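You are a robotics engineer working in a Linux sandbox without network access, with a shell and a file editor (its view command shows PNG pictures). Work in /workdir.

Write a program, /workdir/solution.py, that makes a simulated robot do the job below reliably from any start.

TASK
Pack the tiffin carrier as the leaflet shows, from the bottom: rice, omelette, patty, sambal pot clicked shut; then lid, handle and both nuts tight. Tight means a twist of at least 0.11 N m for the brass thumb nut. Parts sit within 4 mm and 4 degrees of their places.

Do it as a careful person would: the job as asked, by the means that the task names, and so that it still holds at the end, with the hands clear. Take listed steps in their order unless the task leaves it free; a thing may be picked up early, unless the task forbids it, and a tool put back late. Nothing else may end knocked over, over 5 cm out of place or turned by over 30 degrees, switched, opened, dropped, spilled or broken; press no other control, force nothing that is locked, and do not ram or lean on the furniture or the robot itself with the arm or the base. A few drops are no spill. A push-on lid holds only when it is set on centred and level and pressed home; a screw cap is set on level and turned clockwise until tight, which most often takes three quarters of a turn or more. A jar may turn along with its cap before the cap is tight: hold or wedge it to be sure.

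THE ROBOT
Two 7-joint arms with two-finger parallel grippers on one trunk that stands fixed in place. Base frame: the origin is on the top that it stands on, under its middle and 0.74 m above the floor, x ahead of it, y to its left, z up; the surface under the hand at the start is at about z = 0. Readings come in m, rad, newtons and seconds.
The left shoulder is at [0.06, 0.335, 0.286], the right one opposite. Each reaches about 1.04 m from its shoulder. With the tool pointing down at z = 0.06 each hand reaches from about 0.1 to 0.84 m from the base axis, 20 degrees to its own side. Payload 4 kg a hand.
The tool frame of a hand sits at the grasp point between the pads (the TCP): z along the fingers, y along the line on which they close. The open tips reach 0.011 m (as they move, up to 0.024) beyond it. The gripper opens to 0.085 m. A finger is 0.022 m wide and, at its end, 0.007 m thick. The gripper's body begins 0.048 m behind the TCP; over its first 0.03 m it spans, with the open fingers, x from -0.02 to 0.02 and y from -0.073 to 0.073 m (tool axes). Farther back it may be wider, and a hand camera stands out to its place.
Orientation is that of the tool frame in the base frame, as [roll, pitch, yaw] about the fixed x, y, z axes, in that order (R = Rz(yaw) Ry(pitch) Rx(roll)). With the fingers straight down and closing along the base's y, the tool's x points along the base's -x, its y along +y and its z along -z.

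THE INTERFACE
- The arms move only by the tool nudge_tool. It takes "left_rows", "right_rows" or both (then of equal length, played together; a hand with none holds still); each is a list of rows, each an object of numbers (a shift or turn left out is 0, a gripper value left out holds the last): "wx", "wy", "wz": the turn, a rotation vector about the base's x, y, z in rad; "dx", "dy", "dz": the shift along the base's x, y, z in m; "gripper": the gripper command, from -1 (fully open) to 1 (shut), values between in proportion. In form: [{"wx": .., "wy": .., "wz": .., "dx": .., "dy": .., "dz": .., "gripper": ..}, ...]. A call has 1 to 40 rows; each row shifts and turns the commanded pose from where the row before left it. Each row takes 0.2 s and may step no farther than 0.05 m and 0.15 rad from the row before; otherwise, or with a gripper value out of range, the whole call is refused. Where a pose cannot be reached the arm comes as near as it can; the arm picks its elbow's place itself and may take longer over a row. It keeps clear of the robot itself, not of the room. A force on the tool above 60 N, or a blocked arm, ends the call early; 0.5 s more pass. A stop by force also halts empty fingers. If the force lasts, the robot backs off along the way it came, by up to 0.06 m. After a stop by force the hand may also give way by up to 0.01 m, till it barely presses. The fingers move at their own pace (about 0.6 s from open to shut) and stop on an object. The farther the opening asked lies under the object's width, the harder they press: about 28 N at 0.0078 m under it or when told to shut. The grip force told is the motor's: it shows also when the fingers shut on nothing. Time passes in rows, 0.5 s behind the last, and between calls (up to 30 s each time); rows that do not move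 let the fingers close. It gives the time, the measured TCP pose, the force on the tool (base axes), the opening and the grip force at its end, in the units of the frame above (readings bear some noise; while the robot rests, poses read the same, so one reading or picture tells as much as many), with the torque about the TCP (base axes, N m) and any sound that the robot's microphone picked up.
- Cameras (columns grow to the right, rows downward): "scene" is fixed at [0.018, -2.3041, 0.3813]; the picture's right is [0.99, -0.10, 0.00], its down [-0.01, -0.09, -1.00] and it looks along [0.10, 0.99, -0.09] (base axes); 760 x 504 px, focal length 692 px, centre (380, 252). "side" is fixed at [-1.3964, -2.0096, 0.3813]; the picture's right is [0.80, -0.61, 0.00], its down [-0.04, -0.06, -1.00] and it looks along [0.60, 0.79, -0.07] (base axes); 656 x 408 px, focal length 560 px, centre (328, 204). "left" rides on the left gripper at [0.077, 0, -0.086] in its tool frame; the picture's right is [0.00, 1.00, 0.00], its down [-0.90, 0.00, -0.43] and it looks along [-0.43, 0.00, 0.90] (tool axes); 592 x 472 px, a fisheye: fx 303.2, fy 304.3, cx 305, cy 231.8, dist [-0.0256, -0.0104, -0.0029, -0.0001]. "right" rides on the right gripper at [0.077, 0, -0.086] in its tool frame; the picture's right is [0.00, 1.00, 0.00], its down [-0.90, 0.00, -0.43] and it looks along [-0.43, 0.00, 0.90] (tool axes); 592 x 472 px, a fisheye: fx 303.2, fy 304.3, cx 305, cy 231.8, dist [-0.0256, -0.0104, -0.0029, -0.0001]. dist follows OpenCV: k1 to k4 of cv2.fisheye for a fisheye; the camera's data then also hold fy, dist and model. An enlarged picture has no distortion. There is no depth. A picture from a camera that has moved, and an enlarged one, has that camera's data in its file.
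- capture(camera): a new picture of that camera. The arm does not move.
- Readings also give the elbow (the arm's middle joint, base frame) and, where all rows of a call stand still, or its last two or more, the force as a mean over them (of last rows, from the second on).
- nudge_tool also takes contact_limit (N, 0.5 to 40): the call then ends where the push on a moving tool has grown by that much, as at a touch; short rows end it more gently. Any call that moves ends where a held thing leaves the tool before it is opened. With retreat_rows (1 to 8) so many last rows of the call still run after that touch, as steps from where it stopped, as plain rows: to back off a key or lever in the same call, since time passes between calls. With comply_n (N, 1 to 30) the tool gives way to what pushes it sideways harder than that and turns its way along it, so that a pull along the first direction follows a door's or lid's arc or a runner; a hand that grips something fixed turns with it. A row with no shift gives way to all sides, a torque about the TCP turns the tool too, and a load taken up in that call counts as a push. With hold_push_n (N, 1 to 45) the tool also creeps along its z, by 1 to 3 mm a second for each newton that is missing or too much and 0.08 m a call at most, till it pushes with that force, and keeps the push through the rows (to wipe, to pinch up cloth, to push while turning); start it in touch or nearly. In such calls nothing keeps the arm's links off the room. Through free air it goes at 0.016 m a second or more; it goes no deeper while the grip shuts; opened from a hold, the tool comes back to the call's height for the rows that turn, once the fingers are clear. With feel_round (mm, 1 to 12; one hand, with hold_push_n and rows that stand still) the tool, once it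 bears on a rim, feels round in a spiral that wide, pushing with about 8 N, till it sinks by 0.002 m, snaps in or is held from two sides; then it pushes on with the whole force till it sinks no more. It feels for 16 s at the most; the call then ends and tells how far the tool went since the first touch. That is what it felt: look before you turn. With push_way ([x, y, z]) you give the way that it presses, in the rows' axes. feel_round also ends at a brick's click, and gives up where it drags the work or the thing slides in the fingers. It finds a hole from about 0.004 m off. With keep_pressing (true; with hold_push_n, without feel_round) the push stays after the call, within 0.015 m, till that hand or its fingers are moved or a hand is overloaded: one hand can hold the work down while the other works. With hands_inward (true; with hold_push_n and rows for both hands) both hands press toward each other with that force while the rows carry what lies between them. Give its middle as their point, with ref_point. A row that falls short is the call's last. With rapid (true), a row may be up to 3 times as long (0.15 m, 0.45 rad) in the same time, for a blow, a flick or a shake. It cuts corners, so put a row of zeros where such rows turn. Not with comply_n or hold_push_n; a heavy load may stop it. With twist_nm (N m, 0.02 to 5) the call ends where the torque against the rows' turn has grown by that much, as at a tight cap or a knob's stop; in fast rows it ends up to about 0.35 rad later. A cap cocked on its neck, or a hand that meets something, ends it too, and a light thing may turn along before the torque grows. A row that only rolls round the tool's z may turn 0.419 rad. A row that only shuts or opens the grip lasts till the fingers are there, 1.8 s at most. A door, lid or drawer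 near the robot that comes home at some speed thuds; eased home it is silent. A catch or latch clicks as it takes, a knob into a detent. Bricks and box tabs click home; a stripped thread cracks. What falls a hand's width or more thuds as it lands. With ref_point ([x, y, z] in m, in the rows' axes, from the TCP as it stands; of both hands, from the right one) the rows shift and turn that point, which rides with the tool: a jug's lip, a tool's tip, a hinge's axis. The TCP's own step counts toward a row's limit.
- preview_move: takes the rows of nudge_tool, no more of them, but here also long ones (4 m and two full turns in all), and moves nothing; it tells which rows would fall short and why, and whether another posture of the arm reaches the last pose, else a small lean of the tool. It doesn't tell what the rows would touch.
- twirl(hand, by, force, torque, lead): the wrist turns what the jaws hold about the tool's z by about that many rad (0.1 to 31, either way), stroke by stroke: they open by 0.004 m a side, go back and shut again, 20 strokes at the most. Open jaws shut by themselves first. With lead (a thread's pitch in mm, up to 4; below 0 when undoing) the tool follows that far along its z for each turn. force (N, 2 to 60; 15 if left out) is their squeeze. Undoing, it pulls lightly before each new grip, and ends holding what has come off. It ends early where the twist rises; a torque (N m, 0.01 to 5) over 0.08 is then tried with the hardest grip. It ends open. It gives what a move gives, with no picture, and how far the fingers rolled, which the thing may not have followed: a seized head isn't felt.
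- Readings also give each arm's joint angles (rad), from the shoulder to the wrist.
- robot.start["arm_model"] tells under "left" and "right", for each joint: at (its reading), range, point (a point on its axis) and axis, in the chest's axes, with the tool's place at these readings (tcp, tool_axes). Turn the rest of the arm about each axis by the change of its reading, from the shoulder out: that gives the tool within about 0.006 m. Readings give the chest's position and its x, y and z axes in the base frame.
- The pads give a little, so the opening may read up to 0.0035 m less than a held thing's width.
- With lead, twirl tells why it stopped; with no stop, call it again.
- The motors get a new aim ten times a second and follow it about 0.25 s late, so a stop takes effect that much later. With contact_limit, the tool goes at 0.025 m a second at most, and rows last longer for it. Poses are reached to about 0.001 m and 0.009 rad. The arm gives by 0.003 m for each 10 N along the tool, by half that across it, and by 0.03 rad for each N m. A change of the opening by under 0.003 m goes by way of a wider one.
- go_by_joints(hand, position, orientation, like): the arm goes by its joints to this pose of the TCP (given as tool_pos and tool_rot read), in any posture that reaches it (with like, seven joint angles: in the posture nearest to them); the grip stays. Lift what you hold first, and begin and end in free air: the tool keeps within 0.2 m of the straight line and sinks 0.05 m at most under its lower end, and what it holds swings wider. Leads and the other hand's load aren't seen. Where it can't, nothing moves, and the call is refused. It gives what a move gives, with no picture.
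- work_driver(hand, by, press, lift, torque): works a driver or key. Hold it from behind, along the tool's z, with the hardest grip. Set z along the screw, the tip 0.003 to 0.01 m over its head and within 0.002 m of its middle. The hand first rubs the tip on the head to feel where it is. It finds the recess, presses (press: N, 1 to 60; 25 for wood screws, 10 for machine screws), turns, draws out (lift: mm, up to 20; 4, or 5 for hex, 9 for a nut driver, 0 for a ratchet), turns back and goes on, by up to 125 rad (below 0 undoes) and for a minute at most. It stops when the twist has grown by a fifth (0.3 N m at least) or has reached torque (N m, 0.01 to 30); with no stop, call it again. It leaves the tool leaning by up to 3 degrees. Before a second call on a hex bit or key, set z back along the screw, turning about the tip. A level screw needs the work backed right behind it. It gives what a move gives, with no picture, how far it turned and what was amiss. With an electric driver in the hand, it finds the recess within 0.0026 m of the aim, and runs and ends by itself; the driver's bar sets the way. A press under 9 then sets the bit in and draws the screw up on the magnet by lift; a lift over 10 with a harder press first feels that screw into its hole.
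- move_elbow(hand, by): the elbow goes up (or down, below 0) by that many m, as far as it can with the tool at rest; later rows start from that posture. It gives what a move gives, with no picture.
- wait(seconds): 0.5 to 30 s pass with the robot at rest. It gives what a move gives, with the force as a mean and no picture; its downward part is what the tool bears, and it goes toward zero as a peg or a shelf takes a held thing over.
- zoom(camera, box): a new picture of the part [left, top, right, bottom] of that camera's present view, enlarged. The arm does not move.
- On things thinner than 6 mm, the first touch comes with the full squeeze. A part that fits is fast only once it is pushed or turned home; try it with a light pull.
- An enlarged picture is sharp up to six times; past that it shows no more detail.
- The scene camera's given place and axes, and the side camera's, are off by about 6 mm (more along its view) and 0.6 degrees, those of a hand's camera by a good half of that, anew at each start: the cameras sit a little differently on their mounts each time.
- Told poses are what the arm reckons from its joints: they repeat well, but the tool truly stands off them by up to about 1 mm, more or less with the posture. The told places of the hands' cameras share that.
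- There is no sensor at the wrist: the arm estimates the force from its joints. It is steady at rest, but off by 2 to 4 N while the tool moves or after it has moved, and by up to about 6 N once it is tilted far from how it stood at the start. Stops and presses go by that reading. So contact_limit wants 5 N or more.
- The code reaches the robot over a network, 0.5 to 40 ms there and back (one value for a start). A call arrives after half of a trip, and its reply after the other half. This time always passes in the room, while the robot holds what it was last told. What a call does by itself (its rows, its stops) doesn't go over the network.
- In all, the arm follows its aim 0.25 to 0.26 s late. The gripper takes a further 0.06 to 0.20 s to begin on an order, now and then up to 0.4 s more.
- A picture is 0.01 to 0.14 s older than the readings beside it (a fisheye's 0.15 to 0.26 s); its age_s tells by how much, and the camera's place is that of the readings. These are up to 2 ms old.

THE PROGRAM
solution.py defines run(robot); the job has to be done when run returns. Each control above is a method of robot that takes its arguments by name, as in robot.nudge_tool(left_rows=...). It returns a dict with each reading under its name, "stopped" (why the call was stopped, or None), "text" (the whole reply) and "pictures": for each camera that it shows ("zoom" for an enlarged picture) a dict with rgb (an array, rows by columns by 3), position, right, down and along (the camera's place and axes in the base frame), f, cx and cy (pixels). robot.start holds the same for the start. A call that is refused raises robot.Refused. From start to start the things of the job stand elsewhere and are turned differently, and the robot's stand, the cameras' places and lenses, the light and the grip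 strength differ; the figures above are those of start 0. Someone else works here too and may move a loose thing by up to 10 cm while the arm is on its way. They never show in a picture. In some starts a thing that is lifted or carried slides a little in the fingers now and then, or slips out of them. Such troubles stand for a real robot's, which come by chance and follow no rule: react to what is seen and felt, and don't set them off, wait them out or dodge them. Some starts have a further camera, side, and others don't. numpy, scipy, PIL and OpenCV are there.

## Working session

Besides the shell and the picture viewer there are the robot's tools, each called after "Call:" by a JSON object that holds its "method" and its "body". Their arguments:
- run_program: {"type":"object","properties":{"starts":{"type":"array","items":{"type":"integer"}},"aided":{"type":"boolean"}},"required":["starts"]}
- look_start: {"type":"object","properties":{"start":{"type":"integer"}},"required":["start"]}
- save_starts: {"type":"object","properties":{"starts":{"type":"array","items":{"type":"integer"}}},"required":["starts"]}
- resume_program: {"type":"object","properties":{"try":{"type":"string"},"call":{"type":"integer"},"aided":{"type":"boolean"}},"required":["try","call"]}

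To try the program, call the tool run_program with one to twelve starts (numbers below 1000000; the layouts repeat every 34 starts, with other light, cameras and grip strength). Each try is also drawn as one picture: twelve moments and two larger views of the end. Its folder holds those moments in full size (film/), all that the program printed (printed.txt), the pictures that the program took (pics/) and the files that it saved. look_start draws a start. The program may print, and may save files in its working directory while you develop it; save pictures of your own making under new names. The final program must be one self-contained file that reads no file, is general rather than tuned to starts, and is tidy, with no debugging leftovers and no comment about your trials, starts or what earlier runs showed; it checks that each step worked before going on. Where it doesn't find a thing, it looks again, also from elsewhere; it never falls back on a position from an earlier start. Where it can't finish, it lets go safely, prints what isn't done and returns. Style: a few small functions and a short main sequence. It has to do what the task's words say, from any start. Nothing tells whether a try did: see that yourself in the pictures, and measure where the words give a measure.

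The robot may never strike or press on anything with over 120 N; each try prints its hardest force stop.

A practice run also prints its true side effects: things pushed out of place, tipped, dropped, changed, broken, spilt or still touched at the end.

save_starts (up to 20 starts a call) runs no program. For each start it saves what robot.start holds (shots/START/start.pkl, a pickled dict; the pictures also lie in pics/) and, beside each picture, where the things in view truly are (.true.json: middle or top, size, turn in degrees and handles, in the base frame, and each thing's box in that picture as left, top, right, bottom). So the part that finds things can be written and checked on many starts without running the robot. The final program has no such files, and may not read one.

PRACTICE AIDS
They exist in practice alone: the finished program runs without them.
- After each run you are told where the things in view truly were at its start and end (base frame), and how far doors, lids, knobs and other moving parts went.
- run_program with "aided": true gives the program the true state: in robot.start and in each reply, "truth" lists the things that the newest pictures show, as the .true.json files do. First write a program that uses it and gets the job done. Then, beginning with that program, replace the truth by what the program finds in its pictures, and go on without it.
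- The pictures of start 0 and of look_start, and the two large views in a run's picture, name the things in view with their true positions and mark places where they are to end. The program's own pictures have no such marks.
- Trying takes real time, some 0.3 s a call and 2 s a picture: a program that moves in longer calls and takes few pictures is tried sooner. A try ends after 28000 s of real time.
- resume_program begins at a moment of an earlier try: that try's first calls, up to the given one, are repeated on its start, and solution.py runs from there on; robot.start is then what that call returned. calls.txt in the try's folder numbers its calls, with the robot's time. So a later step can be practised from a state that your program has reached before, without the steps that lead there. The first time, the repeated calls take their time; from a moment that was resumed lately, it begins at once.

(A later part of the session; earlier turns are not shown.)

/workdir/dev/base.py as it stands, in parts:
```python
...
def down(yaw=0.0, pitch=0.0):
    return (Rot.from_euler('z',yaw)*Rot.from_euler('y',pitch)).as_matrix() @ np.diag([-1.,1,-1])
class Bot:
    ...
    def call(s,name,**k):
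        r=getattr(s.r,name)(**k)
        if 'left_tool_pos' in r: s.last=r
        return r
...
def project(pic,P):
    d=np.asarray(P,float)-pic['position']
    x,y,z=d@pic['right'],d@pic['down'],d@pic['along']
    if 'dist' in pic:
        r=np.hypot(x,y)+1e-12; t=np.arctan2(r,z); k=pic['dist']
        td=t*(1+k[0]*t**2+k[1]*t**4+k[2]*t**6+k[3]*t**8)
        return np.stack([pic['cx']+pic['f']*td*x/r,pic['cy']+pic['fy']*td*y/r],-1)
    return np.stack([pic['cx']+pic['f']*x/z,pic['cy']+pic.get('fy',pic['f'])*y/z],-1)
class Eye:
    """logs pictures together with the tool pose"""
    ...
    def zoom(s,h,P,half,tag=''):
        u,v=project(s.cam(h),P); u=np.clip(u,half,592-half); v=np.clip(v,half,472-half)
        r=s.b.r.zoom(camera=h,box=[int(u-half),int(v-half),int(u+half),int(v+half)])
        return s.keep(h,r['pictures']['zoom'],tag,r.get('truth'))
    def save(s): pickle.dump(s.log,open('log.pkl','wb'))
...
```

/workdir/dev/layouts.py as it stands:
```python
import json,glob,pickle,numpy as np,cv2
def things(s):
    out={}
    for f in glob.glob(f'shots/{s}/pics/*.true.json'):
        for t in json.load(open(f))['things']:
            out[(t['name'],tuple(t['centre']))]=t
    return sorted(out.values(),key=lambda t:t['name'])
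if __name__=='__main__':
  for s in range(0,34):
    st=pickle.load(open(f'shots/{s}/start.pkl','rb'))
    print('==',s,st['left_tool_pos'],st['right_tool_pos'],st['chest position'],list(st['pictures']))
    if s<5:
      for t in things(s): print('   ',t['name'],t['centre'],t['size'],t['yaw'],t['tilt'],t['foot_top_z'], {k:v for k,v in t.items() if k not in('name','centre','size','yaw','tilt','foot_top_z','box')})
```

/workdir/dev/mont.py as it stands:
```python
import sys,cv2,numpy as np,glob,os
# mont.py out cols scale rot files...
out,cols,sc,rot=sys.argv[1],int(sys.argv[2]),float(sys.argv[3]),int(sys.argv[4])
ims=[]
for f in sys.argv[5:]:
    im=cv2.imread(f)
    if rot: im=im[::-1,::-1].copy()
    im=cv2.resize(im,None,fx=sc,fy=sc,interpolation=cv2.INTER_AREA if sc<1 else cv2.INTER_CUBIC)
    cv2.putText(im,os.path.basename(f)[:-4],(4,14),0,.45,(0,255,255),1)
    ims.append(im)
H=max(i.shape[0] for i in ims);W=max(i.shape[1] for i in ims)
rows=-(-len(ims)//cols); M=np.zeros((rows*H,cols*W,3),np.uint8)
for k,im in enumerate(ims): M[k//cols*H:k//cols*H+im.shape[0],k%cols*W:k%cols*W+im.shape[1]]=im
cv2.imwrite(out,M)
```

```bash
cd /workdir; cat > dev/ba.py <<'E'
import sys; sys.path.insert(0,'dev')
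from base import *
from scipy.optimize import least_squares
def load(run):
    L=pickle.load(open(f'runs/{run}/log.pkl','rb'))
    for e in L: e['rgb']=cv2.imdecode(e['rgb'],1)[...,::-1]
    return L
def axes(pic): return np.stack([pic['right'],pic['down'],pic['along']],1)
def rays_cam(pic,uv):
    uv=np.asarray(uv,float)
    x=(uv[...,0]-pic['cx'])/pic['f']; y=(uv[...,1]-pic['cy'])/pic.get('fy',pic['f'])
    if 'dist' in pic:
        td=np.hypot(x,y)+1e-12; t=td.copy(); k=pic['dist']
        for _ in range(10): t=td/(1+k[0]*t**2+k[1]*t**4+k[2]*t**6+k[3]*t**8)
        return np.stack([np.sin(t)*x/td,np.sin(t)*y/td,np.cos(t)],-1)
    d=np.stack([x,y,np.ones_like(x)],-1); return d/np.linalg.norm(d,axis=-1,keepdims=True)
def fixed(pic,d):
    A=axes(pic); U,_,V=np.linalg.svd(A); A=U@V
    q=dict(pic); q['position']=pic['position']+A@d[:3]; A=A@Rot.from_rotvec(d[3:6]).as_matrix()
    q['right'],q['down'],q['along']=A.T; return q
def ba(pics,verbose=True):
    sift=cv2.SIFT_create(1500); F=[]
    Lc=[t for p in pics for t in p['truth'] if t['name']=='tiffin leaflet'][0]['centre']
    for p in pics:
        k,d=sift.detectAndCompute(cv2.cvtColor(p['rgb'],cv2.COLOR_RGB2GRAY),None)
        F.append((rays_cam(p,np.array([q.pt for q in k])-0.25+OFF),d))
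    pairs=[]
    for i in range(len(pics)):
        for j in range(i):
            if np.linalg.norm(pics[i]['position']-pics[j]['position'])<0.03: continue
            m=[a for a,b in cv2.BFMatcher().knnMatch(F[i][1],F[j][1],k=2) if a.distance<0.7*b.distance]
            if len(m)>10: pairs.append((i,j,F[i][0][[a.queryIdx for a in m]],F[j][0][[a.trainIdx for a in m]]))
    def res(x):
        P=[fixed(p,x[:6]) for p in pics]; out=[]
        n=np.array([-1,x[6],x[7]]); 
        for i,j,a,b in pairs:
            pts=[]
            for p,r in((P[i],a),(P[j],b)):
                r=r@axes(p).T; t=((np.array(Lc)+[x[8],0,0]-p['position'])@n)/(r@n); pts.append(p['position']+t[:,None]*r)
            out.append(pts[0]-pts[1])
        return np.vstack(out)*1000
    x=np.r_[np.zeros(7),0.55,-0.02]
    for sc,thr in((5,30),(1,5),(.5,2.5)):
        r=np.linalg.norm(res(x),axis=1); ok=r<thr
        s=least_squares(lambda x:res(x)[ok].ravel(),x,loss='soft_l1',f_scale=sc,x_scale=1e-3); x=s.x
    r=res(x)[ok]
    if verbose: print(len(pics),len(pairs),ok.sum(),'rms',r.std(0).round(2),'d mm',(x[:3]*1e3).round(2),'deg',np.degrees(x[3:6]).round(3),x[6:].round(4))
    return x
OFF=0.5
if __name__=='__main__':
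  for run in('004_start4','004_start13','004_start19'):
    L=load(run)
    for h in('left','right'):
        for OFF in(0,0.5):
          for kind in(0,1):
            print(run,h,OFF,'wide' if kind else 'zoom',end=' ')
            ba([p for p in L if p['hand']==h and p['tag']=='cal' and ('dist' in p)==kind])
E
python3 dev/ba.py; python3 - <<'E'
import sys; sys.path.insert(0,'dev')
from ba import *
L=load('004_start13'); F=[p for p in L if p['tag']=='finger' and p['hand']=='right']
for i,p in enumerate(F): cv2.imwrite(f'/tmp/f{i}.png',cv2.LUT(p['rgb'][...,::-1].copy(),(255*(np.arange(256)/255)**.6).astype(np.uint8)))
E
python3 dev/mont.py dev/a.png 3 0.9 0 /tmp/f{0,1,2,3,6,7}.png
```

```text
004_start4 left 0 zoom 8 22 6926 rms [0.15 0.37 0.26] d mm [-3.72  2.78  2.99] deg [ 0.355 -0.106  0.106] [ 0.0405  0.5774 -0.0235]
004_start4 left 0 wide 8 22 4124 rms [0.28 0.61 0.47] d mm [-3.78  2.73  3.27] deg [ 0.265 -0.006  0.103] [ 0.0425  0.5792 -0.0236]
004_start4 left 0.5 zoom 8 22 6928 rms [0.16 0.37 0.26] d mm [-3.72  2.8   2.99] deg [ 0.408 -0.158  0.104] [ 0.0403  0.5769 -0.0235]
004_start4 left 0.5 wide 8 22 4125 rms [0.28 0.61 0.47] d mm [-3.85  2.7   3.28] deg [ 0.36  -0.096  0.105] [ 0.0425  0.579  -0.0236]
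004_start4 right 0 zoom 8 28 6009 rms [0.22 0.44 0.38] d mm [-0.27 -0.75  0.89] deg [-0.074  0.075  0.057] [ 0.0402  0.5736 -0.0232]
004_start4 right 0 wide 8 28 4761 rms [0.31 0.63 0.53] d mm [-0.16 -0.72  1.27] deg [-0.141  0.142  0.061] [ 0.0401  0.5742 -0.023 ]
004_start4 right 0.5 zoom 8 28 6003 rms [0.22 0.44 0.38] d mm [-0.27 -0.79  0.8 ] deg [-0.03   0.026  0.034] [ 0.0402  0.5743 -0.0232]
004_start4 right 0.5 wide 8 28 4762 rms [0.31 0.62 0.54] d mm [-0.21 -0.77  1.26] deg [-0.049  0.055  0.041] [ 0.0397  0.5745 -0.023 ]
004_start13 left 0 zoom 8 24 6057 rms [0.2  0.47 0.35] d mm [0.82 0.66 9.44] deg [-0.121  0.089  0.145] [ 0.0331  0.5762 -0.0237]
004_start13 left 0 wide 8 24 4146 rms [0.29 0.65 0.49] d mm [0.63 0.64 9.62] deg [-0.205  0.213  0.083] [ 0.0316  0.5794 -0.0237]
004_start13 left 0.5 zoom 8 24 6054 rms [0.21 0.46 0.35] d mm [0.87 0.64 9.44] deg [-0.078  0.036  0.094] [ 0.0343  0.5758 -0.0239]
004_start13 left 0.5 wide 8 24 4147 rms [0.29 0.65 0.49] d mm [0.56 0.61 9.67] deg [-0.114  0.125  0.069] [ 0.0317  0.579  -0.0237]
004_start13 right 0 zoom 8 28 6717 rms [0.19 0.42 0.33] d mm [-0.22  2.57  4.76] deg [-0.012  0.314 -0.064] [ 0.0309  0.5753 -0.0234]
004_start13 right 0 wide 8 28 5184 rms [0.28 0.61 0.49] d mm [-0.16  2.63  4.81] deg [-0.081  0.388 -0.046] [ 0.0304  0.5739 -0.0232]
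004_start13 right 0.5 zoom 8 28 6713 rms [0.19 0.43 0.33] d mm [-0.23  2.53  4.68] deg [ 0.032  0.266 -0.089] [ 0.0309  0.576  -0.0234]
004_start13 right 0.5 wide 8 28 5187 rms [0.28 0.61 0.49] d mm [-0.22  2.58  4.79] deg [ 0.009  0.301 -0.067] [ 0.03    0.5742 -0.0232]
004_start19 left 0 zoom 8 24 5268 rms [0.23 0.5  0.4 ] d mm [1.12 2.99 1.66] deg [-0.301  0.036  0.299] [-0.0448  0.5689 -0.0231]
004_start19 left 0 wide 8 24 3680 rms [0.29 0.68 0.51] d mm [1.06 2.83 1.74] deg [-0.412  0.137  0.274] [-0.0454  0.5711 -0.0231]
004_start19 left 0.5 zoom 8 24 5268 rms [0.23 0.49 0.41] d mm [1.17 2.98 1.71] deg [-0.256 -0.018  0.255] [-0.0435  0.5686 -0.0233]
004_start19 left 0.5 wide 8 24 3677 rms [0.29 0.68 0.52] d mm [0.99 2.8  1.82] deg [-0.319  0.047  0.265] [-0.0453  0.5708 -0.0232]
004_start19 right 0 zoom 8 28 5037 rms [0.22 0.42 0.38] d mm [ 1.59  0.75 -3.18] deg [-0.049  0.43  -0.274] [-0.053   0.5732 -0.0226]
004_start19 right 0 wide 8 28 4223 rms [0.29 0.61 0.5 ] d mm [ 1.64  0.74 -3.08] deg [-0.132  0.505 -0.266] [-0.0525  0.5728 -0.0225]
004_start19 right 0.5 zoom 8 28 5036 rms [0.22 0.42 0.39] d mm [ 1.59  0.72 -3.23] deg [-0.005  0.381 -0.294] [-0.053   0.574  -0.0226]
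004_start19 right 0.5 wide 8 28 4219 rms [0.29 0.6  0.51] d mm [ 1.56  0.69 -3.09] deg [-0.042  0.423 -0.294] [-0.0531  0.5729 -0.0225]
```

View /workdir/dev/a.png

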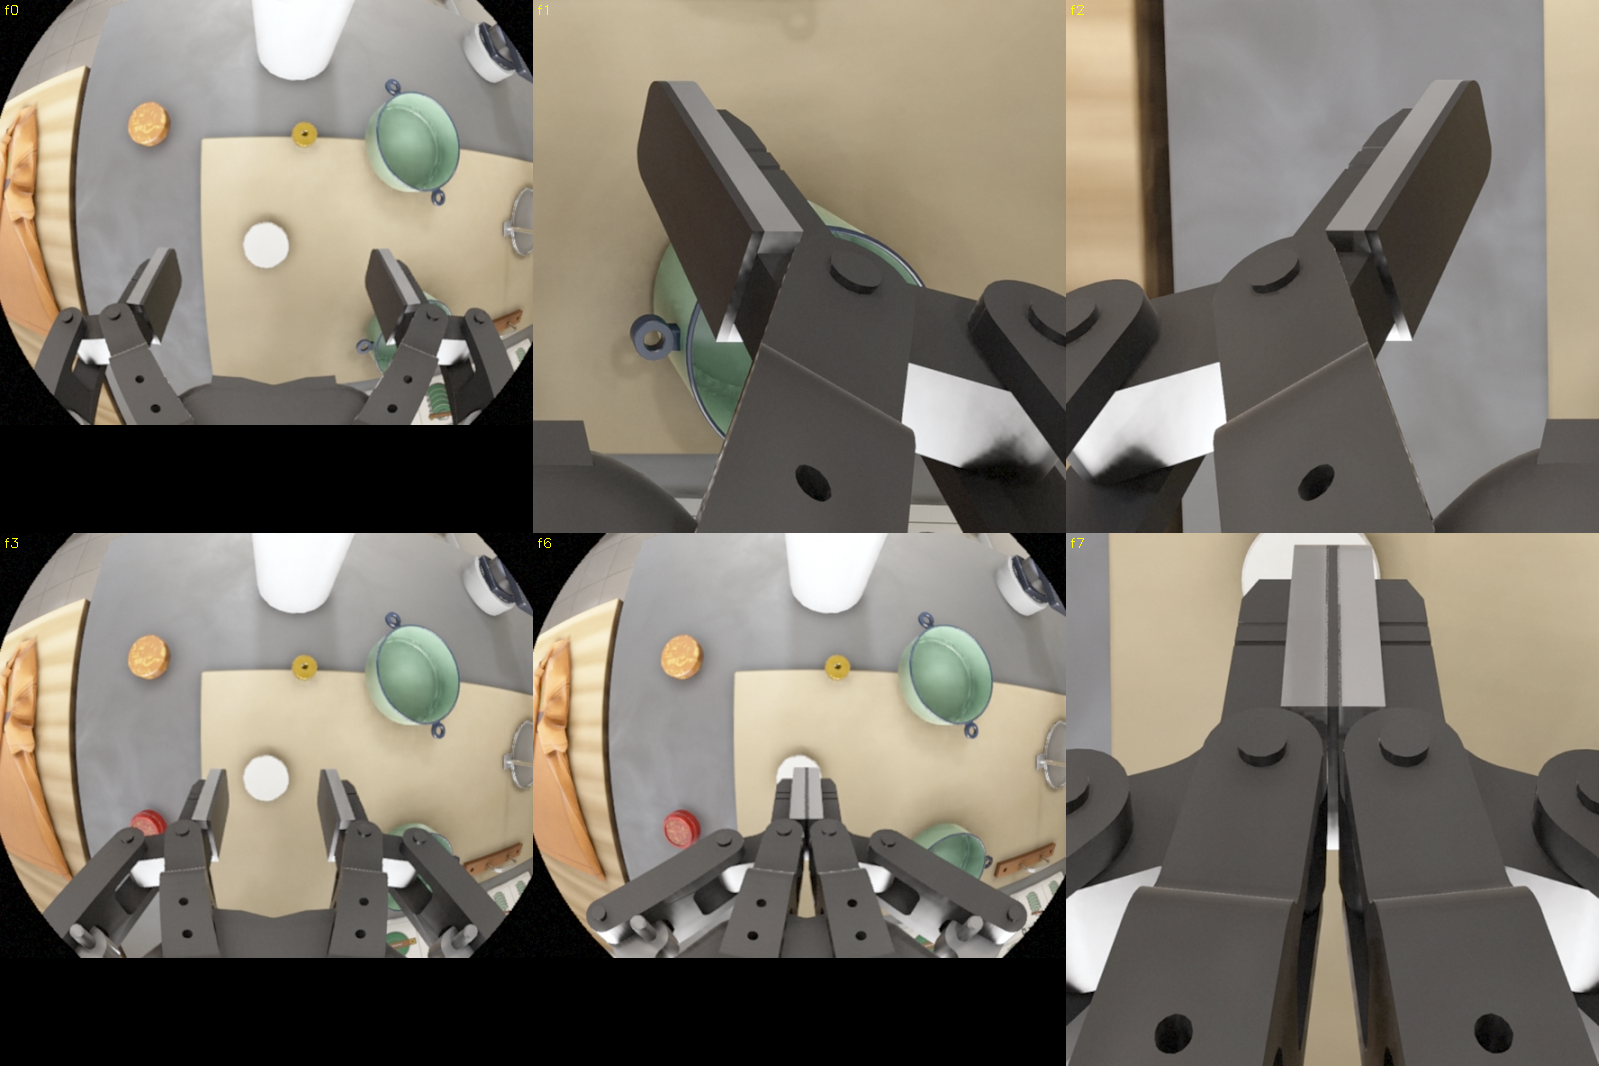

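```bash
cd /workdir; cat > dev/fing.py <<'E'
import sys; sys.path.insert(0,'dev')
import ba as B
from ba import *
import os
if not os.path.exists('dev/cal.pkl'):
    cal={}
    for run in('004_start4','004_start13','004_start19'):
        L=load(run)
        for h in('left','right'): cal[run,h]=ba([p for p in L if p['hand']==h and p['tag']=='cal' and ('dist' not in p)],False)[:6]
    pickle.dump(cal,open('dev/cal.pkl','wb'))
cal=pickle.load(open('dev/cal.pkl','rb'))
def rect(p,X,ys,zs):
    t,R=p['tool']; Y,Z=np.meshgrid(ys,zs); P=np.stack([np.full_like(Y,X),Y,Z],-1)@R.T+t
    uv=(project(p,P)-0.5).astype(np.float32)
    return cv2.remap(p['rgb'],uv[...,0],uv[...,1],cv2.INTER_LINEAR)
if __name__=='__main__':
  rows=[];ref={}
  for (run,h),d in cal.items():
    F=[fixed(p,d) for p in load(run) if p['tag']=='finger' and p['hand']==h]
    zs=np.arange(0.03,-0.04,-1e-4); row=[]; out=[]
    for k,ys in((1,np.arange(0.035,0.065,1e-4)),(2,np.arange(-0.065,-0.035,1e-4)),(7,np.arange(-0.015,0.015,1e-4))):
        im=rect(F[k],0.011,ys[:300],zs); g=cv2.GaussianBlur(np.log(im.mean(2).astype(np.float32)+5),(0,0),2)
        # base edge of the pad's side face, its outer edge, and its tip
        c={1:45+35+30,2:300-110,7:150+35}[k]; z0={1:570,2:570,7:440}[k]
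        col=g[:,c-10:c+10].mean(1); e=np.abs(np.gradient(col)); zb=z0-40+e[z0-40:z0+40].argmax(); zt=z0-375-40+e[z0-375-40:z0-375+40].argmax()
        rw=np.abs(np.gradient(g[z0-120:z0-40].mean(0))); y0={1:150,2:150,7:225}[k]; yo=y0-25+rw[y0-25:y0+25].argmax()
        out+=[zs[zb]*1e3,zs[zt]*1e3,ys[yo]*1e3]
        if k==7: out.append(ys[50+rw[50:100].argmax()]*1e3)
        row.append(im)
    print(run,h,np.round(out,1),F[1]['width'])
    rows.append(np.hstack(row))
  cv2.imwrite('dev/a.png',cv2.resize(cv2.LUT(np.vstack([np.hstack(rows[i*3:i*3+3]) for i in range(2)])[...,::-1].copy(),(255*(np.arange(256)/255)**.6).astype(np.uint8)),None,fx=.6,fy=.6,interpolation=cv2.INTER_AREA))
E
python3 dev/fing.py
```

```text
004_start4 left [-26.4   7.6  48.5 -26.2   7.9 -49.5 -13.3  25.4   5.4  -5.9] 0.0852
004_start4 right [-24.3   9.6  52.3 -25.6   9.4 -49.  -11.5  22.3   5.3  -5.9] 0.0852
004_start13 left [-25.3   8.8  51.  -25.4   9.1 -48.9 -12.   22.2   6.8  -5.1] 0.0853
004_start13 right [-26.6   7.2  49.5 -26.6   7.4 -52.1 -13.7  23.3   6.1  -5.2] 0.0853
004_start19 left [-27.9  10.8  48.5 -27.5  11.3 -47.6 -15.   19.6   6.   -5.1] 0.0853
004_start19 right [-28.1   7.6  48.5 -26.6   7.1 -48.9 -13.3  25.4   5.4  -5.9] 0.0853
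```

View /workdir/dev/a.png

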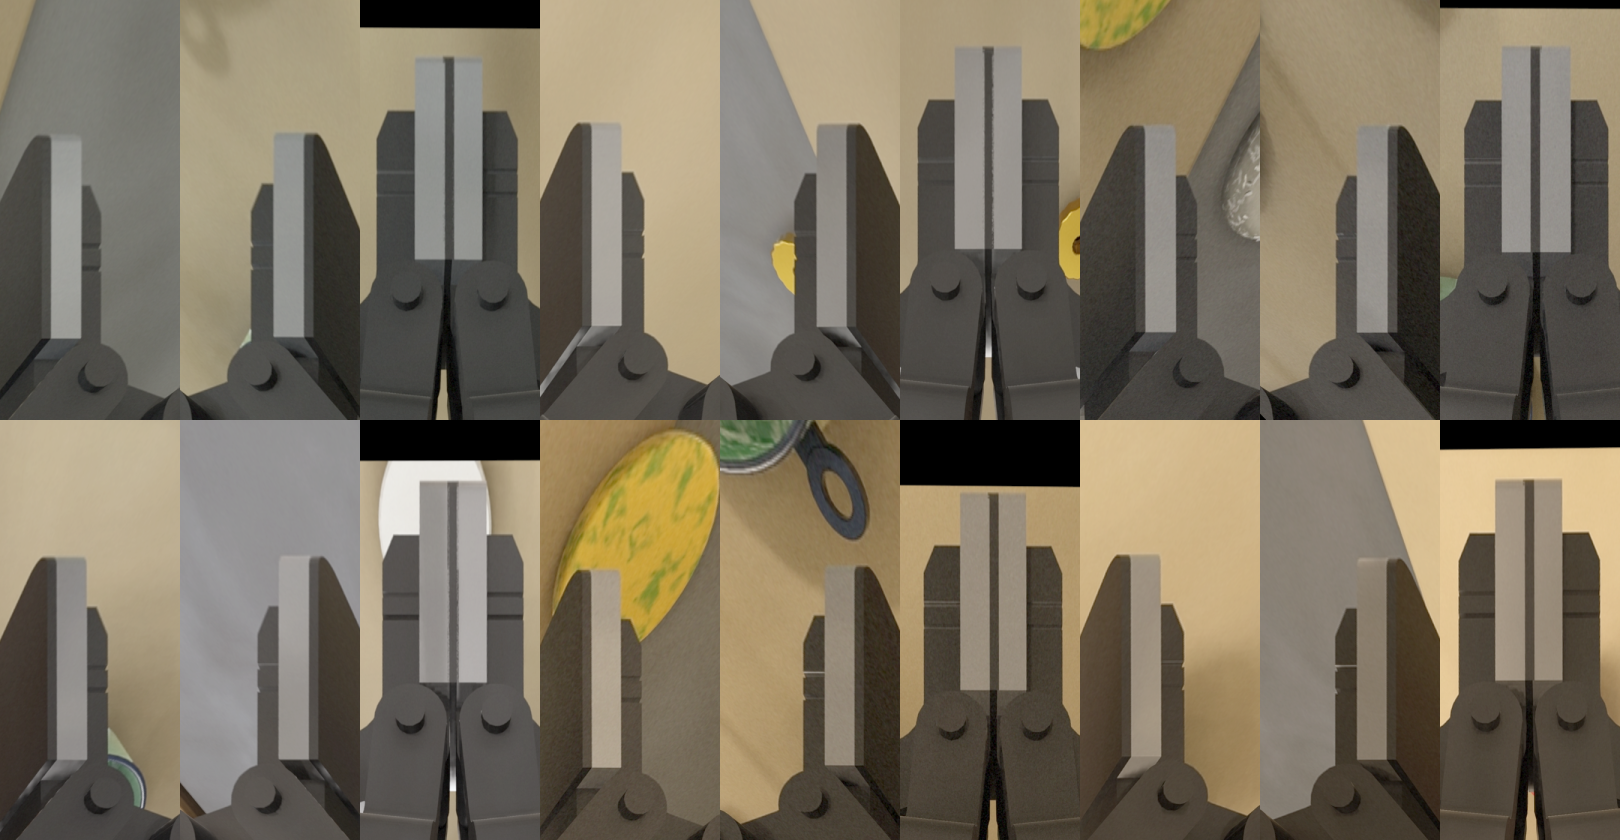

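```bash
cd /workdir; cat > dev/colors.py <<'E'
import sys; sys.path.insert(0,'dev')
from ba import *
from layouts import things
import collections
D=collections.defaultdict(list)
def feat(c):
    l=np.log(np.asarray(c,float)+6); return np.stack([l[...,1],l[...,0]-l[...,1],l[...,1]-l[...,2]],-1)
for s in range(34):
    st=pickle.load(open(f'shots/{s}/start.pkl','rb')); T=things(s)
    for h in('left','right'):
        p=st['pictures'][h]; im=cv2.GaussianBlur(p['rgb'],(0,0),1)
        def col(P):
            uv=project(p,P); ok=(uv[:,0]>5)&(uv[:,0]<587)&(uv[:,1]>3)&(uv[:,1]<265)&(np.hypot(uv[:,0]-p['cx'],uv[:,1]-p['cy'])<270)
            if ok.mean()<.3 or (len(P)<100 and not ok.all()): return None
            return np.median(feat(im[uv[ok,1].astype(int),uv[ok,0].astype(int)]),0)
        bd=[t for t in T if 'beige' in t['name']]
        if not bd: continue
        rng=np.random.default_rng(0)
        ref=col(np.array(bd[0]['centre'])+rng.uniform(-1,1,(500,3))*[.15,.44,0])
        if ref is None: continue
        D['ref'].append(ref)
        for t in T:
            if 'size' not in t or 'board' in t['name'] or 'leaf' in t['name']: continue
            a=np.arange(20)/20*6.28; r=t['size'][1]*(.3 if 'enamel lid'!=t['name'] else .38); z=t['foot_top_z'][1]-.004
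            if 'frame' in t['name']: z=.012
            if 'handle' in t['name']: z=.02
            if 'tin' in t['name']: z=.035
            c=col(np.stack([t['centre'][0]+r*np.cos(a),t['centre'][1]+r*np.sin(a),z+0*a],1))
            if c is not None: D[t['name']].append(c-ref)
        for k in range(10):
            q=np.array([rng.uniform(.05,.65),bd[0]['centre'][1]+rng.choice([-1,1])*rng.uniform(.5,.6),0]); c=col(q[None])
            if c is not None: D['table'].append(c-ref)
            q=np.array(bd[0]['centre'])+rng.uniform(-1,1,3)*[.15,.44,0]
            if min(np.linalg.norm(q[:2]-t['centre'][:2]) for t in T if 'board' not in t['name'])>.1:
                c=col(q[None])
                if c is not None: D['board'].append(c-ref)
np.set_printoptions(precision=2,suppress=True)
for k,v in D.items():
    v=np.array(v); print(f'{k:24s}',len(v),*[np.percentile(v[:,i],[0,5,50,95,100]) for i in range(3)])
E
python3 dev/colors.py
```

```text
ref                      65 [4.39 4.52 4.89 5.18 5.3 ] [0.04 0.08 0.14 0.22 0.23] [0.22 0.24 0.33 0.46 0.5 ]
carrying handle          63 [-0.82 -0.79 -0.45 -0.17 -0.09] [-0.01  0.07  0.25  0.4   0.42] [-0.18 -0.11  0.01  0.3   0.34]
enamel tin               127 [-0.96 -0.84 -0.55 -0.16  0.14] [-0.62 -0.54 -0.41 -0.32 -0.11] [-0.2  -0.09  0.01  0.08  0.1 ]
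spring onion omelette    21 [-0.32 -0.07  0.2   0.36  0.38] [-0.01 -0.01  0.03  0.07  0.08] [0.68 0.69 0.81 0.94 0.95]
table                    225 [-0.99 -0.73 -0.39  0.03  0.41] [-0.14 -0.12 -0.08 -0.02  0.52] [-0.34 -0.31 -0.21 -0.12  0.75]
brass thumb nut          52 [-0.42 -0.27  0.07  0.38  0.58] [-0.08 -0.03  0.07  0.17  0.19] [-0.12  0.24  0.74  1.05  1.12]
potato patty             15 [-0.37 -0.3  -0.    0.26  0.31] [0.08 0.11 0.24 0.36 0.41] [0.06 0.11 0.24 0.37 0.47]
sambal pot               24 [-0.87 -0.86 -0.52 -0.12 -0.02] [0.22 0.27 0.57 0.84 0.88] [-0.26 -0.22 -0.02  0.3   0.32]
sambal pot lid           21 [0.27 0.38 0.51 0.67 0.8 ] [-0.13 -0.13 -0.11 -0.09 -0.04] [-0.34 -0.33 -0.28 -0.24 -0.23]
tiffin frame             45 [-0.32 -0.17  0.06  0.42  0.57] [-0.15 -0.14 -0.09 -0.04 -0.03] [-0.37 -0.33 -0.23 -0.19 -0.14]
board                    75 [-0.2  -0.12  0.21  0.45  0.53] [-0.07 -0.04 -0.01  0.04  0.07] [-0.19 -0.1  -0.03  0.08  0.11]
enamel lid               36 [-0.87 -0.71 -0.22 -0.06 -0.04] [-0.39 -0.39 -0.36 -0.23 -0.12] [-0.16 -0.08 -0.04  0.    0.04]
rice mound               10 [-0.04  0.01  0.24  0.35  0.35] [-0.1  -0.09 -0.08 -0.05 -0.04] [-0.2  -0.19 -0.17 -0.12 -0.1 ]
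```

```bash
cd /workdir; cat > dev/padfit.py <<'E'
import sys; sys.path.insert(0,'dev')
from ba import *
from scipy.ndimage import gaussian_filter1d
cal=pickle.load(open('dev/cal.pkl','rb'))
unit=lambda v:v/np.linalg.norm(v,axis=-1,keepdims=True)
def seg(a,b,n):
    a,b=np.array(a,float),np.array(b,float); return a+np.linspace(0,1,n)[:,None]*(b-a),np.tile(unit(b-a),(n,1))
def pad(g,s,w):
    hx,y0,y1,y2,zb,zt,zc=g; y0,y1,y2=[s*(w*500+y) for y in(y0,y1,y2)]
    S=[seg([hx,y1,zb+2],[hx,y1,zb+30],10),seg([hx,y2,zb+2],[hx,y2,zb+22],10),seg([hx,y1+s,zb],[hx,y2-s,zb],6),
       seg([-hx,y0,zb+2],[-hx,y0,zb+30],10),seg([-7,y0,zt],[7,y0,zt],6),seg([-9,y0,zb],[9,y0,zb],6),seg([hx,y1+s,zc],[hx,y2-s,zc],6)]
    return np.vstack([a for a,b in S])/1000,np.vstack([b for a,b in S]),np.concatenate([[i]*len(a) for i,(a,b) in enumerate(S)])
def meas(p,P,Tn,width):
    m=unit(np.cross(P-p['position'],Tn)); s=np.linspace(-2,2,81)*width
    Q=P[:,None,None]+s[None,:,None,None]*m[:,None,None]+np.array([-1,0,1])[:,None]*Tn[:,None,None]*3e-4
    uv=(project(p,Q)-.5).astype(np.float32).reshape(len(P),-1,2)
    pr=cv2.remap(p['rgb'].astype(np.float32),uv[...,0],uv[...,1],cv2.INTER_LINEAR).reshape(len(P),81,3,3).mean(2)
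    e=np.linalg.norm(gaussian_filter1d(pr,max(2,1e-4/(s[1]-s[0])),axis=1,order=1,mode='nearest'),axis=2)
    k=(np.sqrt(e)*np.exp(-.5*(s/width)**2))[:,1:-1].argmax(1)+1; i=np.arange(len(P))
    for _ in range(6): k=np.clip(k+(e[i,k+1]>e[i,k])-(e[i,k-1]>e[i,k]).astype(int),1,79)
    a,b,c=e[i,k-1],e[i,k],e[i,k+1]; off=s[k]+np.clip(.5*(a-c)/(a-2*b+c-1e-9),-1,1)*(s[1]-s[0])
    return uv.reshape(len(P),81,3,2)[:,40,1],rays_cam(p,project(p,P+off[:,None]*m)),b
data={k:[p for p in load(k[0]) if p['tag']=='finger' and p['hand']==k[1]][1:3] for k in cal}
keys=list(cal); g=np.array([11,0,1.3,6.4,-26.5,11,7.8]); x=np.r_[g,np.concatenate([cal[k]*1e3 for k in keys])]
def world(p,P,Tn): t,R=p['tool']; return P@R.T+t,Tn@R.T
for width in(1.5e-3,1e-3,.6e-3,.4e-3,.3e-3,.3e-3):
    M={}
    for i,k in enumerate(keys):
        for s,p in zip((1,-1),data[k]):
            P,Tn,idx=pad(x[:7],s,0.0852); M[k,s]=meas(fixed(p,x[7+6*i:13+6*i]/1e3),*world(p,P,Tn),width)
    def res(x,full=False):
        out=[];pri=[(x[0]-11)*1]
        for i,k in enumerate(keys):
            d=x[7+6*i:13+6*i]
            for s,p in zip((1,-1),data[k]):
                q=fixed(p,d/1e3); P,Tn=world(p,*pad(x[:7],s,0.0852)[:2]); r=M[k,s][1]@axes(q).T
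                out.append(np.sum((P-q['position'])*unit(np.cross(r,Tn)),1)*1e3)
            pri+=list((d-cal[k]*1e3)*[.05,.05,.05,.02,.02,.02])
        return np.array(out) if full else np.r_[np.concatenate(out),pri]
    x=least_squares(res,x,loss='cauchy',f_scale=width*150).x
np.set_printoptions(precision=3,suppress=True,linewidth=200)
print(x[:7]); R=res(x,True)
for i,k in enumerate(keys):
    d=x[7+6*i:13+6*i]; print(k,d[:3],np.degrees(d[3:]/1e3),'diff',d[:3]-cal[k][:3]*1e3,np.degrees(d[3:]/1e3-cal[k][3:]))
for r in R: print(np.array([np.median(r[idx==j]) for j in range(7)]),np.array([np.std(r[idx==j]) for j in range(7)]))
E
python3 dev/padfit.py
```

```text
[ 10.934  -0.058   1.531   6.576 -25.941  11.361   8.09 ]
('004_start4', 'left') [-3.442  2.434  3.019] [ 0.281 -0.127 -0.019] diff [ 0.276 -0.369  0.029] [-0.127  0.031 -0.123]
('004_start4', 'right') [ 0.023 -0.533 -1.284] [-0.157  0.013  0.114] diff [ 0.295  0.255 -2.085] [-0.127 -0.013  0.08 ]
('004_start13', 'left') [-0.11  1.52 10.02] [-0.027  0.036  0.135] diff [-0.983  0.883  0.581] [ 0.051 -0.     0.041]
('004_start13', 'right') [-0.791  2.346  5.021] [ 0.111  0.312 -0.146] diff [-0.564 -0.186  0.338] [ 0.079  0.046 -0.057]
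('004_start19', 'left') [-0.012  1.717  1.4  ] [-0.146  0.231 -0.026] diff [-1.185 -1.26  -0.314] [ 0.109  0.249 -0.281]
('004_start19', 'right') [ 2.024  0.377 -3.739] [ 0.049  0.396 -0.067] diff [ 0.438 -0.339 -0.507] [0.054 0.015 0.227]
[ 0.017 -0.003 -0.006 -0.005 -0.001 -0.013  0.025] [0.003 0.004 0.001 0.008 0.024 0.007 0.021]
[-0.017  0.002 -0.008  0.02   0.01  -0.015  0.001] [0.005 0.003 0.005 0.015 0.013 0.037 0.004]
[ 0.    -0.002 -0.008  0.     0.011  0.003  0.001] [0.004 0.005 0.003 0.004 0.016 0.008 0.005]
[ 0.002  0.001 -0.005 -0.    -0.011 -0.003  0.004] [0.002 0.004 0.009 0.005 0.017 0.011 0.006]
[-0.002  0.004 -0.009 -0.003 -0.002 -0.002  0.033] [0.007 0.004 0.003 0.006 0.018 0.025 0.027]
[-0.001 -0.007 -0.01   0.01  -0.002 -0.019  0.016] [0.003 0.005 0.004 0.005 0.021 0.033 0.014]
[ 0.002 -0.01   0.01  -0.004  0.011  0.022 -0.035] [0.003 0.003 0.008 0.006 0.021 0.009 0.003]
[-0.001  0.006  0.023 -0.    -0.014 -0.005 -0.011] [0.005 0.003 0.002 0.006 0.016 0.02  0.003]
[-0.008 -0.001  0.003 -0.003  0.016  0.018 -0.015] [0.006 0.006 0.002 0.008 0.022 0.026 0.007]
[ 0.005 -0.009  0.001 -0.003 -0.004  0.007 -0.007] [0.003 0.008 0.004 0.007 0.017 0.022 0.011]
[-0.009  0.003  0.02   0.008  0.017 -0.001 -0.014] [0.003 0.004 0.002 0.004 0.015 0.02  0.001]
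[ 0.011 -0.001  0.012 -0.018 -0.024  0.027 -0.028] [0.005 0.008 0.002 0.008 0.076 0.011 0.006]
```

```bash
cd /workdir; mkdir -p src; cat > src/10_geom.py <<'E'
import itertools
from dataclasses import dataclass

import cv2
import numpy as np
from scipy.ndimage import gaussian_filter1d
from scipy.spatial.transform import Rotation

MM = 0.001
UP = np.array([0.0, 0.0, 1.0])
HANDS = ("left", "right")


class Trouble(Exception):
    """A step did not work out."""


# ---------------------------------------------------------------- poses (4 x 4)

def unit(v):
    return v / (np.linalg.norm(v, axis=-1, keepdims=True) + 1e-12)


def pose(position=(0, 0, 0), rotation=None):
    out = np.eye(4)
    out[:3, 3] = position
    if rotation is not None:
        out[:3, :3] = rotation
    return out


def shift(x=0.0, y=0.0, z=0.0):
    return pose((x, y, z))


def turn(x=0.0, y=0.0, z=0.0):
    return pose(rotation=Rotation.from_rotvec((x, y, z)).as_matrix())


def inverse(frame):
    return pose(-frame[:3, 3] @ frame[:3, :3], frame[:3, :3].T)


def apply(frame, points):
    return np.asarray(points) @ frame[:3, :3].T + frame[:3, 3]


def heading(frame):
    return np.arctan2(frame[1, 0], frame[0, 0])


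def lean(frame):
    return np.arccos(min(1.0, abs(frame[2, 2])))


def upright(frame):
    return pose(frame[:3, 3]) @ turn(z=heading(frame))


def gap(a, b):
    """Level distance between two poses."""
    return np.linalg.norm(a[:2, 3] - b[:2, 3])


def difference(goal, start):
    """Shift and rotation vector from one pose to another, in base axes."""
    spin = Rotation.from_matrix(goal[:3, :3] @ start[:3, :3].T).as_rotvec()
    return np.r_[goal[:3, 3] - start[:3, 3], spin]


FINGERS_DOWN = turn(y=np.pi)
E
cat > dev/ex3.py <<'E'
class Kin:
    def __init__(s,robot,h):
        m=robot.start['arm_model'][h]; s.at=np.array(m['at']); s.lim=np.array(m['range'])
        s.pt=np.array(m['point'])+robot.start['chest position']; s.ax=unit(np.array(m['axis']))
        s.tool=pose(np.array(m['tcp'])+robot.start['chest position'],Rotation.from_matrix(np.array(m['tool_axes']).T).as_matrix())
    def fk(s,q):
        T=np.eye(4); P=[];A=[]
        for R,p,a in zip(Rotation.from_rotvec(s.ax*(q-s.at)[:,None]).as_matrix(),s.pt,s.ax):
            P.append(apply(T,p)); A.append(T[:3,:3]@a); T=T@pose(p-R@p,R)
        return T@s.tool,np.array(P),np.array(A)
    def ik(s,G):
        w=apply(G,(0,0,-.31))-s.pt[1]
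        q=np.array([np.arctan2(w[1],w[0])*s.ax[0,2],.4,0,1.7,0,1.04,0])
        q[6]=-difference(G,s.fk(q)[0])[5]*np.sign(s.ax[6]@s.tool[:3,2])
        free=[0,1,3,4,5,6]
        for i in range(30):
            T,P,A=s.fk(q); e=difference(G,T)
            if np.abs(e).max()<1e-4: q=(q+np.pi)%(2*np.pi)-np.pi; return q
            J=np.hstack([np.cross(A,T[:3,3]-P),A]).T[:,free]
            q[free]+=np.clip(J.T@np.linalg.solve(J@J.T+1e-4*np.eye(6),e),-.4,.4)
def run(robot):
    import sys; out=open('out.txt','w'); old=sys.stdout; sys.stdout=out
    np.set_printoptions(precision=2,suppress=True,linewidth=200)
    b=Bot(robot); e=Eye(b); K={h:Kin(robot,h) for h in HANDS}
    now=lambda h:pose(*b.pose(h))
    def joints(h,G):
        q=K[h].ik(G); t=b.last['t']
        r=b.call('go_by_joints',hand=h,position=G[:3,3].tolist(),orientation=Rotation.from_matrix(G[:3,:3]).as_euler('xyz').tolist(),like=q.tolist())
        print('J',h,round(r['t']-t,1),'s q',q,np.array(r[h+'_joint angles'])-q,'err',difference(G,now(h))*1e3,r['stopped'])
        return r
    D=lambda x,y,z,yaw=0,pitch=0:pose((x,y,z),down(yaw,pitch))
    def row(h,d,n=1,**k):
        return b.call('nudge_tool',**{h+'_rows':[dict(zip(('dx','dy','dz','wx','wy','wz'),map(float,d/n)))]*n},**k)
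    r=joints('left',D(.3,.62,.35)); print([l for l in r['text'].split('\n') if not l.startswith(('left_','right_','chest'))])
    h='right'
    for yaw in(0,1.57):
        joints(h,D(.35,-.45,.33,yaw)); e.zoom
        u,v=project(robot.start['pictures']['scene'],[.33,-.45,.42]); robot.zoom(camera='scene',box=[int(u-65),int(v-65),int(u+65),int(v+65)])
    for G in(D(.33,.0,.3,1.),D(.3,-.05,.33,-1.),D(.3,.1,.3,-2.5)):
        joints(h,G)
        b.call('wait',seconds=1); print(' wait',difference(G,now(h))*1e3)
        for i in range(4):
            row(h,difference(G,now(h))); print(' fix',difference(G,now(h))*1e3)
        row(h,np.zeros(6)); print(' zero',difference(G,now(h))*1e3)
        for i in range(3):
            G=shift(x=.0005)@G; row(h,np.r_[.0005,0,0,0,0,0]); print(' +x',difference(G,now(h))*1e3)
        for i in range(3):
            G=shift(z=-.005)@G; row(h,np.r_[0,0,-.005,0,0,0],contact_limit=6); print(' -z',difference(G,now(h))*1e3,b.last[h+'_wrist_force'],b.last['stopped'])
    # geometry pictures
    T=robot.start['truth']; get=lambda n,i=0:[t for t in T if t['name']==n][i]
    def look(h,t,half,yaws=(0,2.,-2.),dist=.12,dz=0):
        c=np.array(t['centre'])+[0,0,dz]
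        for yaw in yaws:
            G=D(c[0],c[1],c[2]+dist,yaw)@shift(-.01); 
            joints(h,pose((*now(h)[:2,3],.32),now(h)[:3,:3])) if now(h)[2,3]<.25 and yaw==yaws[0] else None
            if yaw==yaws[0]: joints(h,pose((*G[:2,3],.32),G[:3,:3]))
            joints(h,G); b.call('wait',seconds=.5); e.zoom(h,c,half,t['name'])
    def pads(h):
        p,R=b.pose(h)
        for s_ in(1,-1): e.zoom(h,p+R@[0,s_*.046,-.006],60,'finger')
    for n,half in(('sambal pot',60),('sambal pot lid',60),('potato patty',60),('brass thumb nut',40)):
        look(h,get(n),half,dist=.08)
    pads(h)
    look(h,get('enamel tin',3),130,yaws=(0,1.3,-1.3),dist=.10)
    look(h,get('tiffin frame'),170,yaws=(0,1.3,-1.3),dist=.07,dz=.11)
    t=get('tiffin frame'); a=np.radians(t['yaw'])
    for yaw in(0,1.3,-1.3):
        c=np.array(t['centre']); joints(h,D(c[0],c[1],.29,yaw)); b.call('wait',seconds=.5)
        for s_ in(1,-1): e.zoom(h,[c[0]+s_*.066*np.cos(a),c[1]+s_*.066*np.sin(a),.225],40,'tip')
        e.zoom(h,[c[0],c[1],.01],80,'base')
    for yaw in(-.5,0,.5):
        c=get('carrying handle')['centre']; joints(h,D(c[0]-.02,c[1],.30,yaw)); b.call('wait',seconds=.5); e.zoom(h,c,80,'carrying handle')
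    joints(h,D(.3,-.6,.35)); h='left'
    for n,half in(('enamel lid',110),('rice mound',60),('spring onion omelette',60)):
        look(h,get(n),half,dist=.09)
    pads(h)
    e.save(); sys.stdout=old; out.close()
E
cat dev/base.py src/10_geom.py dev/ex3.py > solution.py; python3 - <<'E'
import sys; sys.path.insert(0,'/workdir/dev')
from layouts import *
from scipy.spatial.transform import Rotation as Rot
M=[]
for s in range(34):
    st=pickle.load(open(f'/workdir/shots/{s}/start.pkl','rb'))
    for h in('left','right'):
        p=st['pictures'][h]; R=Rot.from_euler('xyz',st[h+'_tool_rot']).as_matrix()
        M.append(np.r_[R.T@(p['position']-st[h+'_tool_pos']),R.T@p['along'],p['f'],p['cx'],p['cy'],p['rgb'].shape[:2]])
np.set_printoptions(precision=4,suppress=True,linewidth=200);M=np.array(M);print(M.min(0),M.max(0),sep='\n')
for s in (30,6,21,15): print(s,[(t['name'][-8:],t['centre'],t['tilt']) for t in things(s) if 'board' not in t['name'] and 'tin' not in t['name']])
E
```

```text
[  0.0757  -0.0012  -0.0864  -0.4324  -0.0018   0.9017 303.2    305.     231.8    472.     592.    ]
[  0.0778   0.0014  -0.0848  -0.4287   0.002    0.9035 303.2    305.     231.8    472.     592.    ]
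30 [('humb nut', [0.519, -0.357, 0.012], 90), ('humb nut', [0.472, -0.589, 0.008], 0), ('g handle', [0.417, -0.115, 0.032], 0), ('amel lid', [0.491, 0.315, 0.02], 0), ('to patty', [0.109, -0.216, 0.011], 0), ('ce mound', [0.273, 0.237, 0.024], 0), ('mbal pot', [0.362, -0.471, 0.02], 0), (' pot lid', [0.264, -0.431, 0.014], 0), ('omelette', [0.251, 0.365, 0.016], 19), ('in frame', [0.323, -0.088, 0.119], 0), (' leaflet', [0.633, -0.069, 0.133], 0)]
6 [('humb nut', [0.23, -0.318, 0.016], 0), ('humb nut', [0.45, -0.472, 0.008], 0), ('g handle', [0.467, 0.019, 0.032], 0), ('amel lid', [0.454, 0.36, 0.02], 0), ('to patty', [0.161, -0.408, 0.015], 12), ('ce mound', [0.207, 0.387, 0.024], 0), ('mbal pot', [0.508, -0.384, 0.018], 16), (' pot lid', [0.293, -0.426, 0.014], 0), ('omelette', [0.334, 0.53, 0.009], 0), ('in frame', [0.307, 0.025, 0.119], 0), (' leaflet', [0.623, 0.012, 0.133], 0)]
21 [('humb nut', [0.301, -0.506, 0.008], 0), ('humb nut', [0.507, -0.379, 0.009], 11), ('g handle', [0.44, -0.017, 0.032], 0), ('amel lid', [0.395, 0.414, 0.02], 0), ('to patty', [0.36, -0.369, 0.019], 0), ('ce mound', [0.228, 0.347, 0.024], 0), ('mbal pot', [0.227, -0.411, 0.02], 0), (' pot lid', [0.331, -0.44, 0.013], 20), ('omelette', [0.211, 0.433, 0.017], 0), ('in frame', [0.233, -0.009, 0.119], 0), (' leaflet', [0.634, -0.057, 0.133], 0)]
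15 [('humb nut', [0.226, -0.311, 0.016], 0), ('humb nut', [0.584, -0.483, 0.008], 0), ('g handle', [0.462, -0.157, 0.032], 0), ('amel lid', [0.429, 0.213, 0.02], 0), ('to patty', [0.227, -0.72, 0.011], 0), ('ce mound', [0.186, 0.138, 0.024], 0), ('mbal pot', [0.183, -0.392, 0.02], 0), (' pot lid', [0.376, -0.724, 0.006], 0), ('omelette', [0.324, 0.258, 0.017], 0), ('in frame', [0.323, -0.188, 0.119], 0), (' leaflet', [0.626, -0.161, 0.133], 0)]
```

```bash
cd /workdir; python3 - <<'E'
import sys; sys.path.insert(0,'dev')
from ba import *
np.set_printoptions(precision=2,suppress=True,linewidth=200)
for run in('004_start4','004_start19'):
  L=load(run)
  for h in('left','right'):
    print(run,h)
    for p in L:
        if p['hand']==h and 'dist' in p and p['width']>.08:
            t,R=p['tool']; print('  ',R.T@(p['position']-t)*1e3,R.T@p['along']*1e3,R.T@p['right']*1e3)
E
```

```text
004_start4 left
   [ 77.33  -1.06 -86.51] [-430.94   -0.72  902.31] [ -0.02 999.95   0.83]
   [ 76.91  -0.72 -86.65] [-430.89   -1.39  902.36] [  -0.37 1000.04    1.36]
   [ 76.91  -0.72 -86.65] [-430.89   -1.39  902.36] [  -0.33 1000.      1.45]
   [ 76.91  -0.72 -86.65] [-430.89   -1.39  902.36] [  -0.37 1000.04    1.36]
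   [ 77.02  -0.95 -86.09] [-430.6    -0.77  902.57] [  -0.07 1000.07    0.83]
   [ 76.84  -0.68 -86.54] [-431.01   -1.    902.4 ] [ -0.68 999.94   0.66]
   [ 76.69  -1.06 -86.49] [-430.78   -1.07  902.51] [  -0.21 1000.      1.18]
   [ 77.61  -0.7  -86.17] [-431.02   -1.71  902.26] [  -1.35 1000.      1.23]
   [ 77.11  -0.4  -85.81] [-429.67   -0.49  903.02] [  -1.21 1000.     -0.04]
004_start4 right
   [ 77.66  -0.05 -86.24] [-429.78   -0.66  902.91] [   0.74 1000.08    1.05]
   [ 77.14  -0.65 -86.03] [-431.18   -0.26  902.27] [   0.2  1000.02    0.32]
   [ 76.51  -0.46 -86.23] [-430.91   -0.    902.38] [  -0.11 1000.      0.02]
   [ 76.17   0.52 -86.09] [-429.56    1.32  903.1 ] [ -0.42 999.96  -1.62]
   [ 77.56   0.04 -86.35] [-429.75   -1.14  902.95] [   0.05 1000.07    1.22]
   [ 77.09  -0.36 -86.04] [-431.33   -1.36  902.26] [ -1.09 999.99   0.96]
   [ 76.05  -0.09 -86.  ] [-430.3     0.22  902.67] [   0.1  1000.     -0.11]
   [ 77.52   0.03 -85.58] [-431.56   -1.67  902.07] [  -1.46 1000.01    1.13]
   [ 76.84  -0.02 -85.46] [-429.23   -0.61  903.2 ] [  -0.45 1000.02    0.56]
004_start19 left
   [ 75.97  -0.79 -85.77] [-432.36    1.19  901.66] [  0.33 999.97  -1.11]
   [ 75.84  -0.24 -85.71] [-431.78    2.42  901.98] [   0.29 1000.01   -2.58]
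   [ 75.79  -0.06 -85.82] [-431.53    0.66  902.04] [ -0.52 999.94  -0.98]
   [ 75.74   0.15 -85.51] [-431.16    1.3   902.24] [   0.29 1000.02   -1.41]
   [ 75.78  -0.05 -85.49] [-432.1     0.04  901.8 ] [  -1.66 1000.07   -0.77]
   [ 76.8    0.94 -85.42] [-429.5     1.56  903.08] [ -0.43 999.95  -1.95]
   [ 76.25   1.1  -85.57] [-429.11    1.64  903.28] [  -0.08 1000.02   -1.96]
   [ 76.22  -0.85 -85.92] [-432.39    0.91  901.69] [   1.32 1000.     -0.42]
   [ 76.27  -0.64 -86.55] [-432.18    0.89  901.77] [   0.02 1000.01   -0.86]
004_start19 right
   [ 77.02  -0.54 -85.55] [-432.9     0.31  901.42] [  1.16 999.94   0.16]
   [ 76.19  -0.38 -85.82] [-430.37    2.78  902.65] [   0.21 1000.02   -2.89]
   [ 76.49   0.   -85.68] [-429.3     1.46  903.2 ] [  0.77 999.95  -1.16]
   [ 76.67   0.62 -85.35] [-428.42   -0.32  903.62] [  0.46 999.97   0.56]
   [ 77.31  -0.8  -85.7 ] [-432.06    0.76  901.86] [   0.71 1000.03   -0.61]
   [ 76.03  -0.44 -85.93] [-429.94    2.04  902.84] [  1.51 999.98  -1.52]
   [ 76.8    0.73 -85.68] [-429.55    1.24  903.12] [  0.39 999.95  -1.18]
   [ 76.57  -0.69 -85.55] [-432.23    0.96  901.81] [  0.48 999.96  -0.8 ]
   [ 76.32  -0.47 -85.49] [-431.65   -0.18  902.07] [   1.25 1000.01    0.93]
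```

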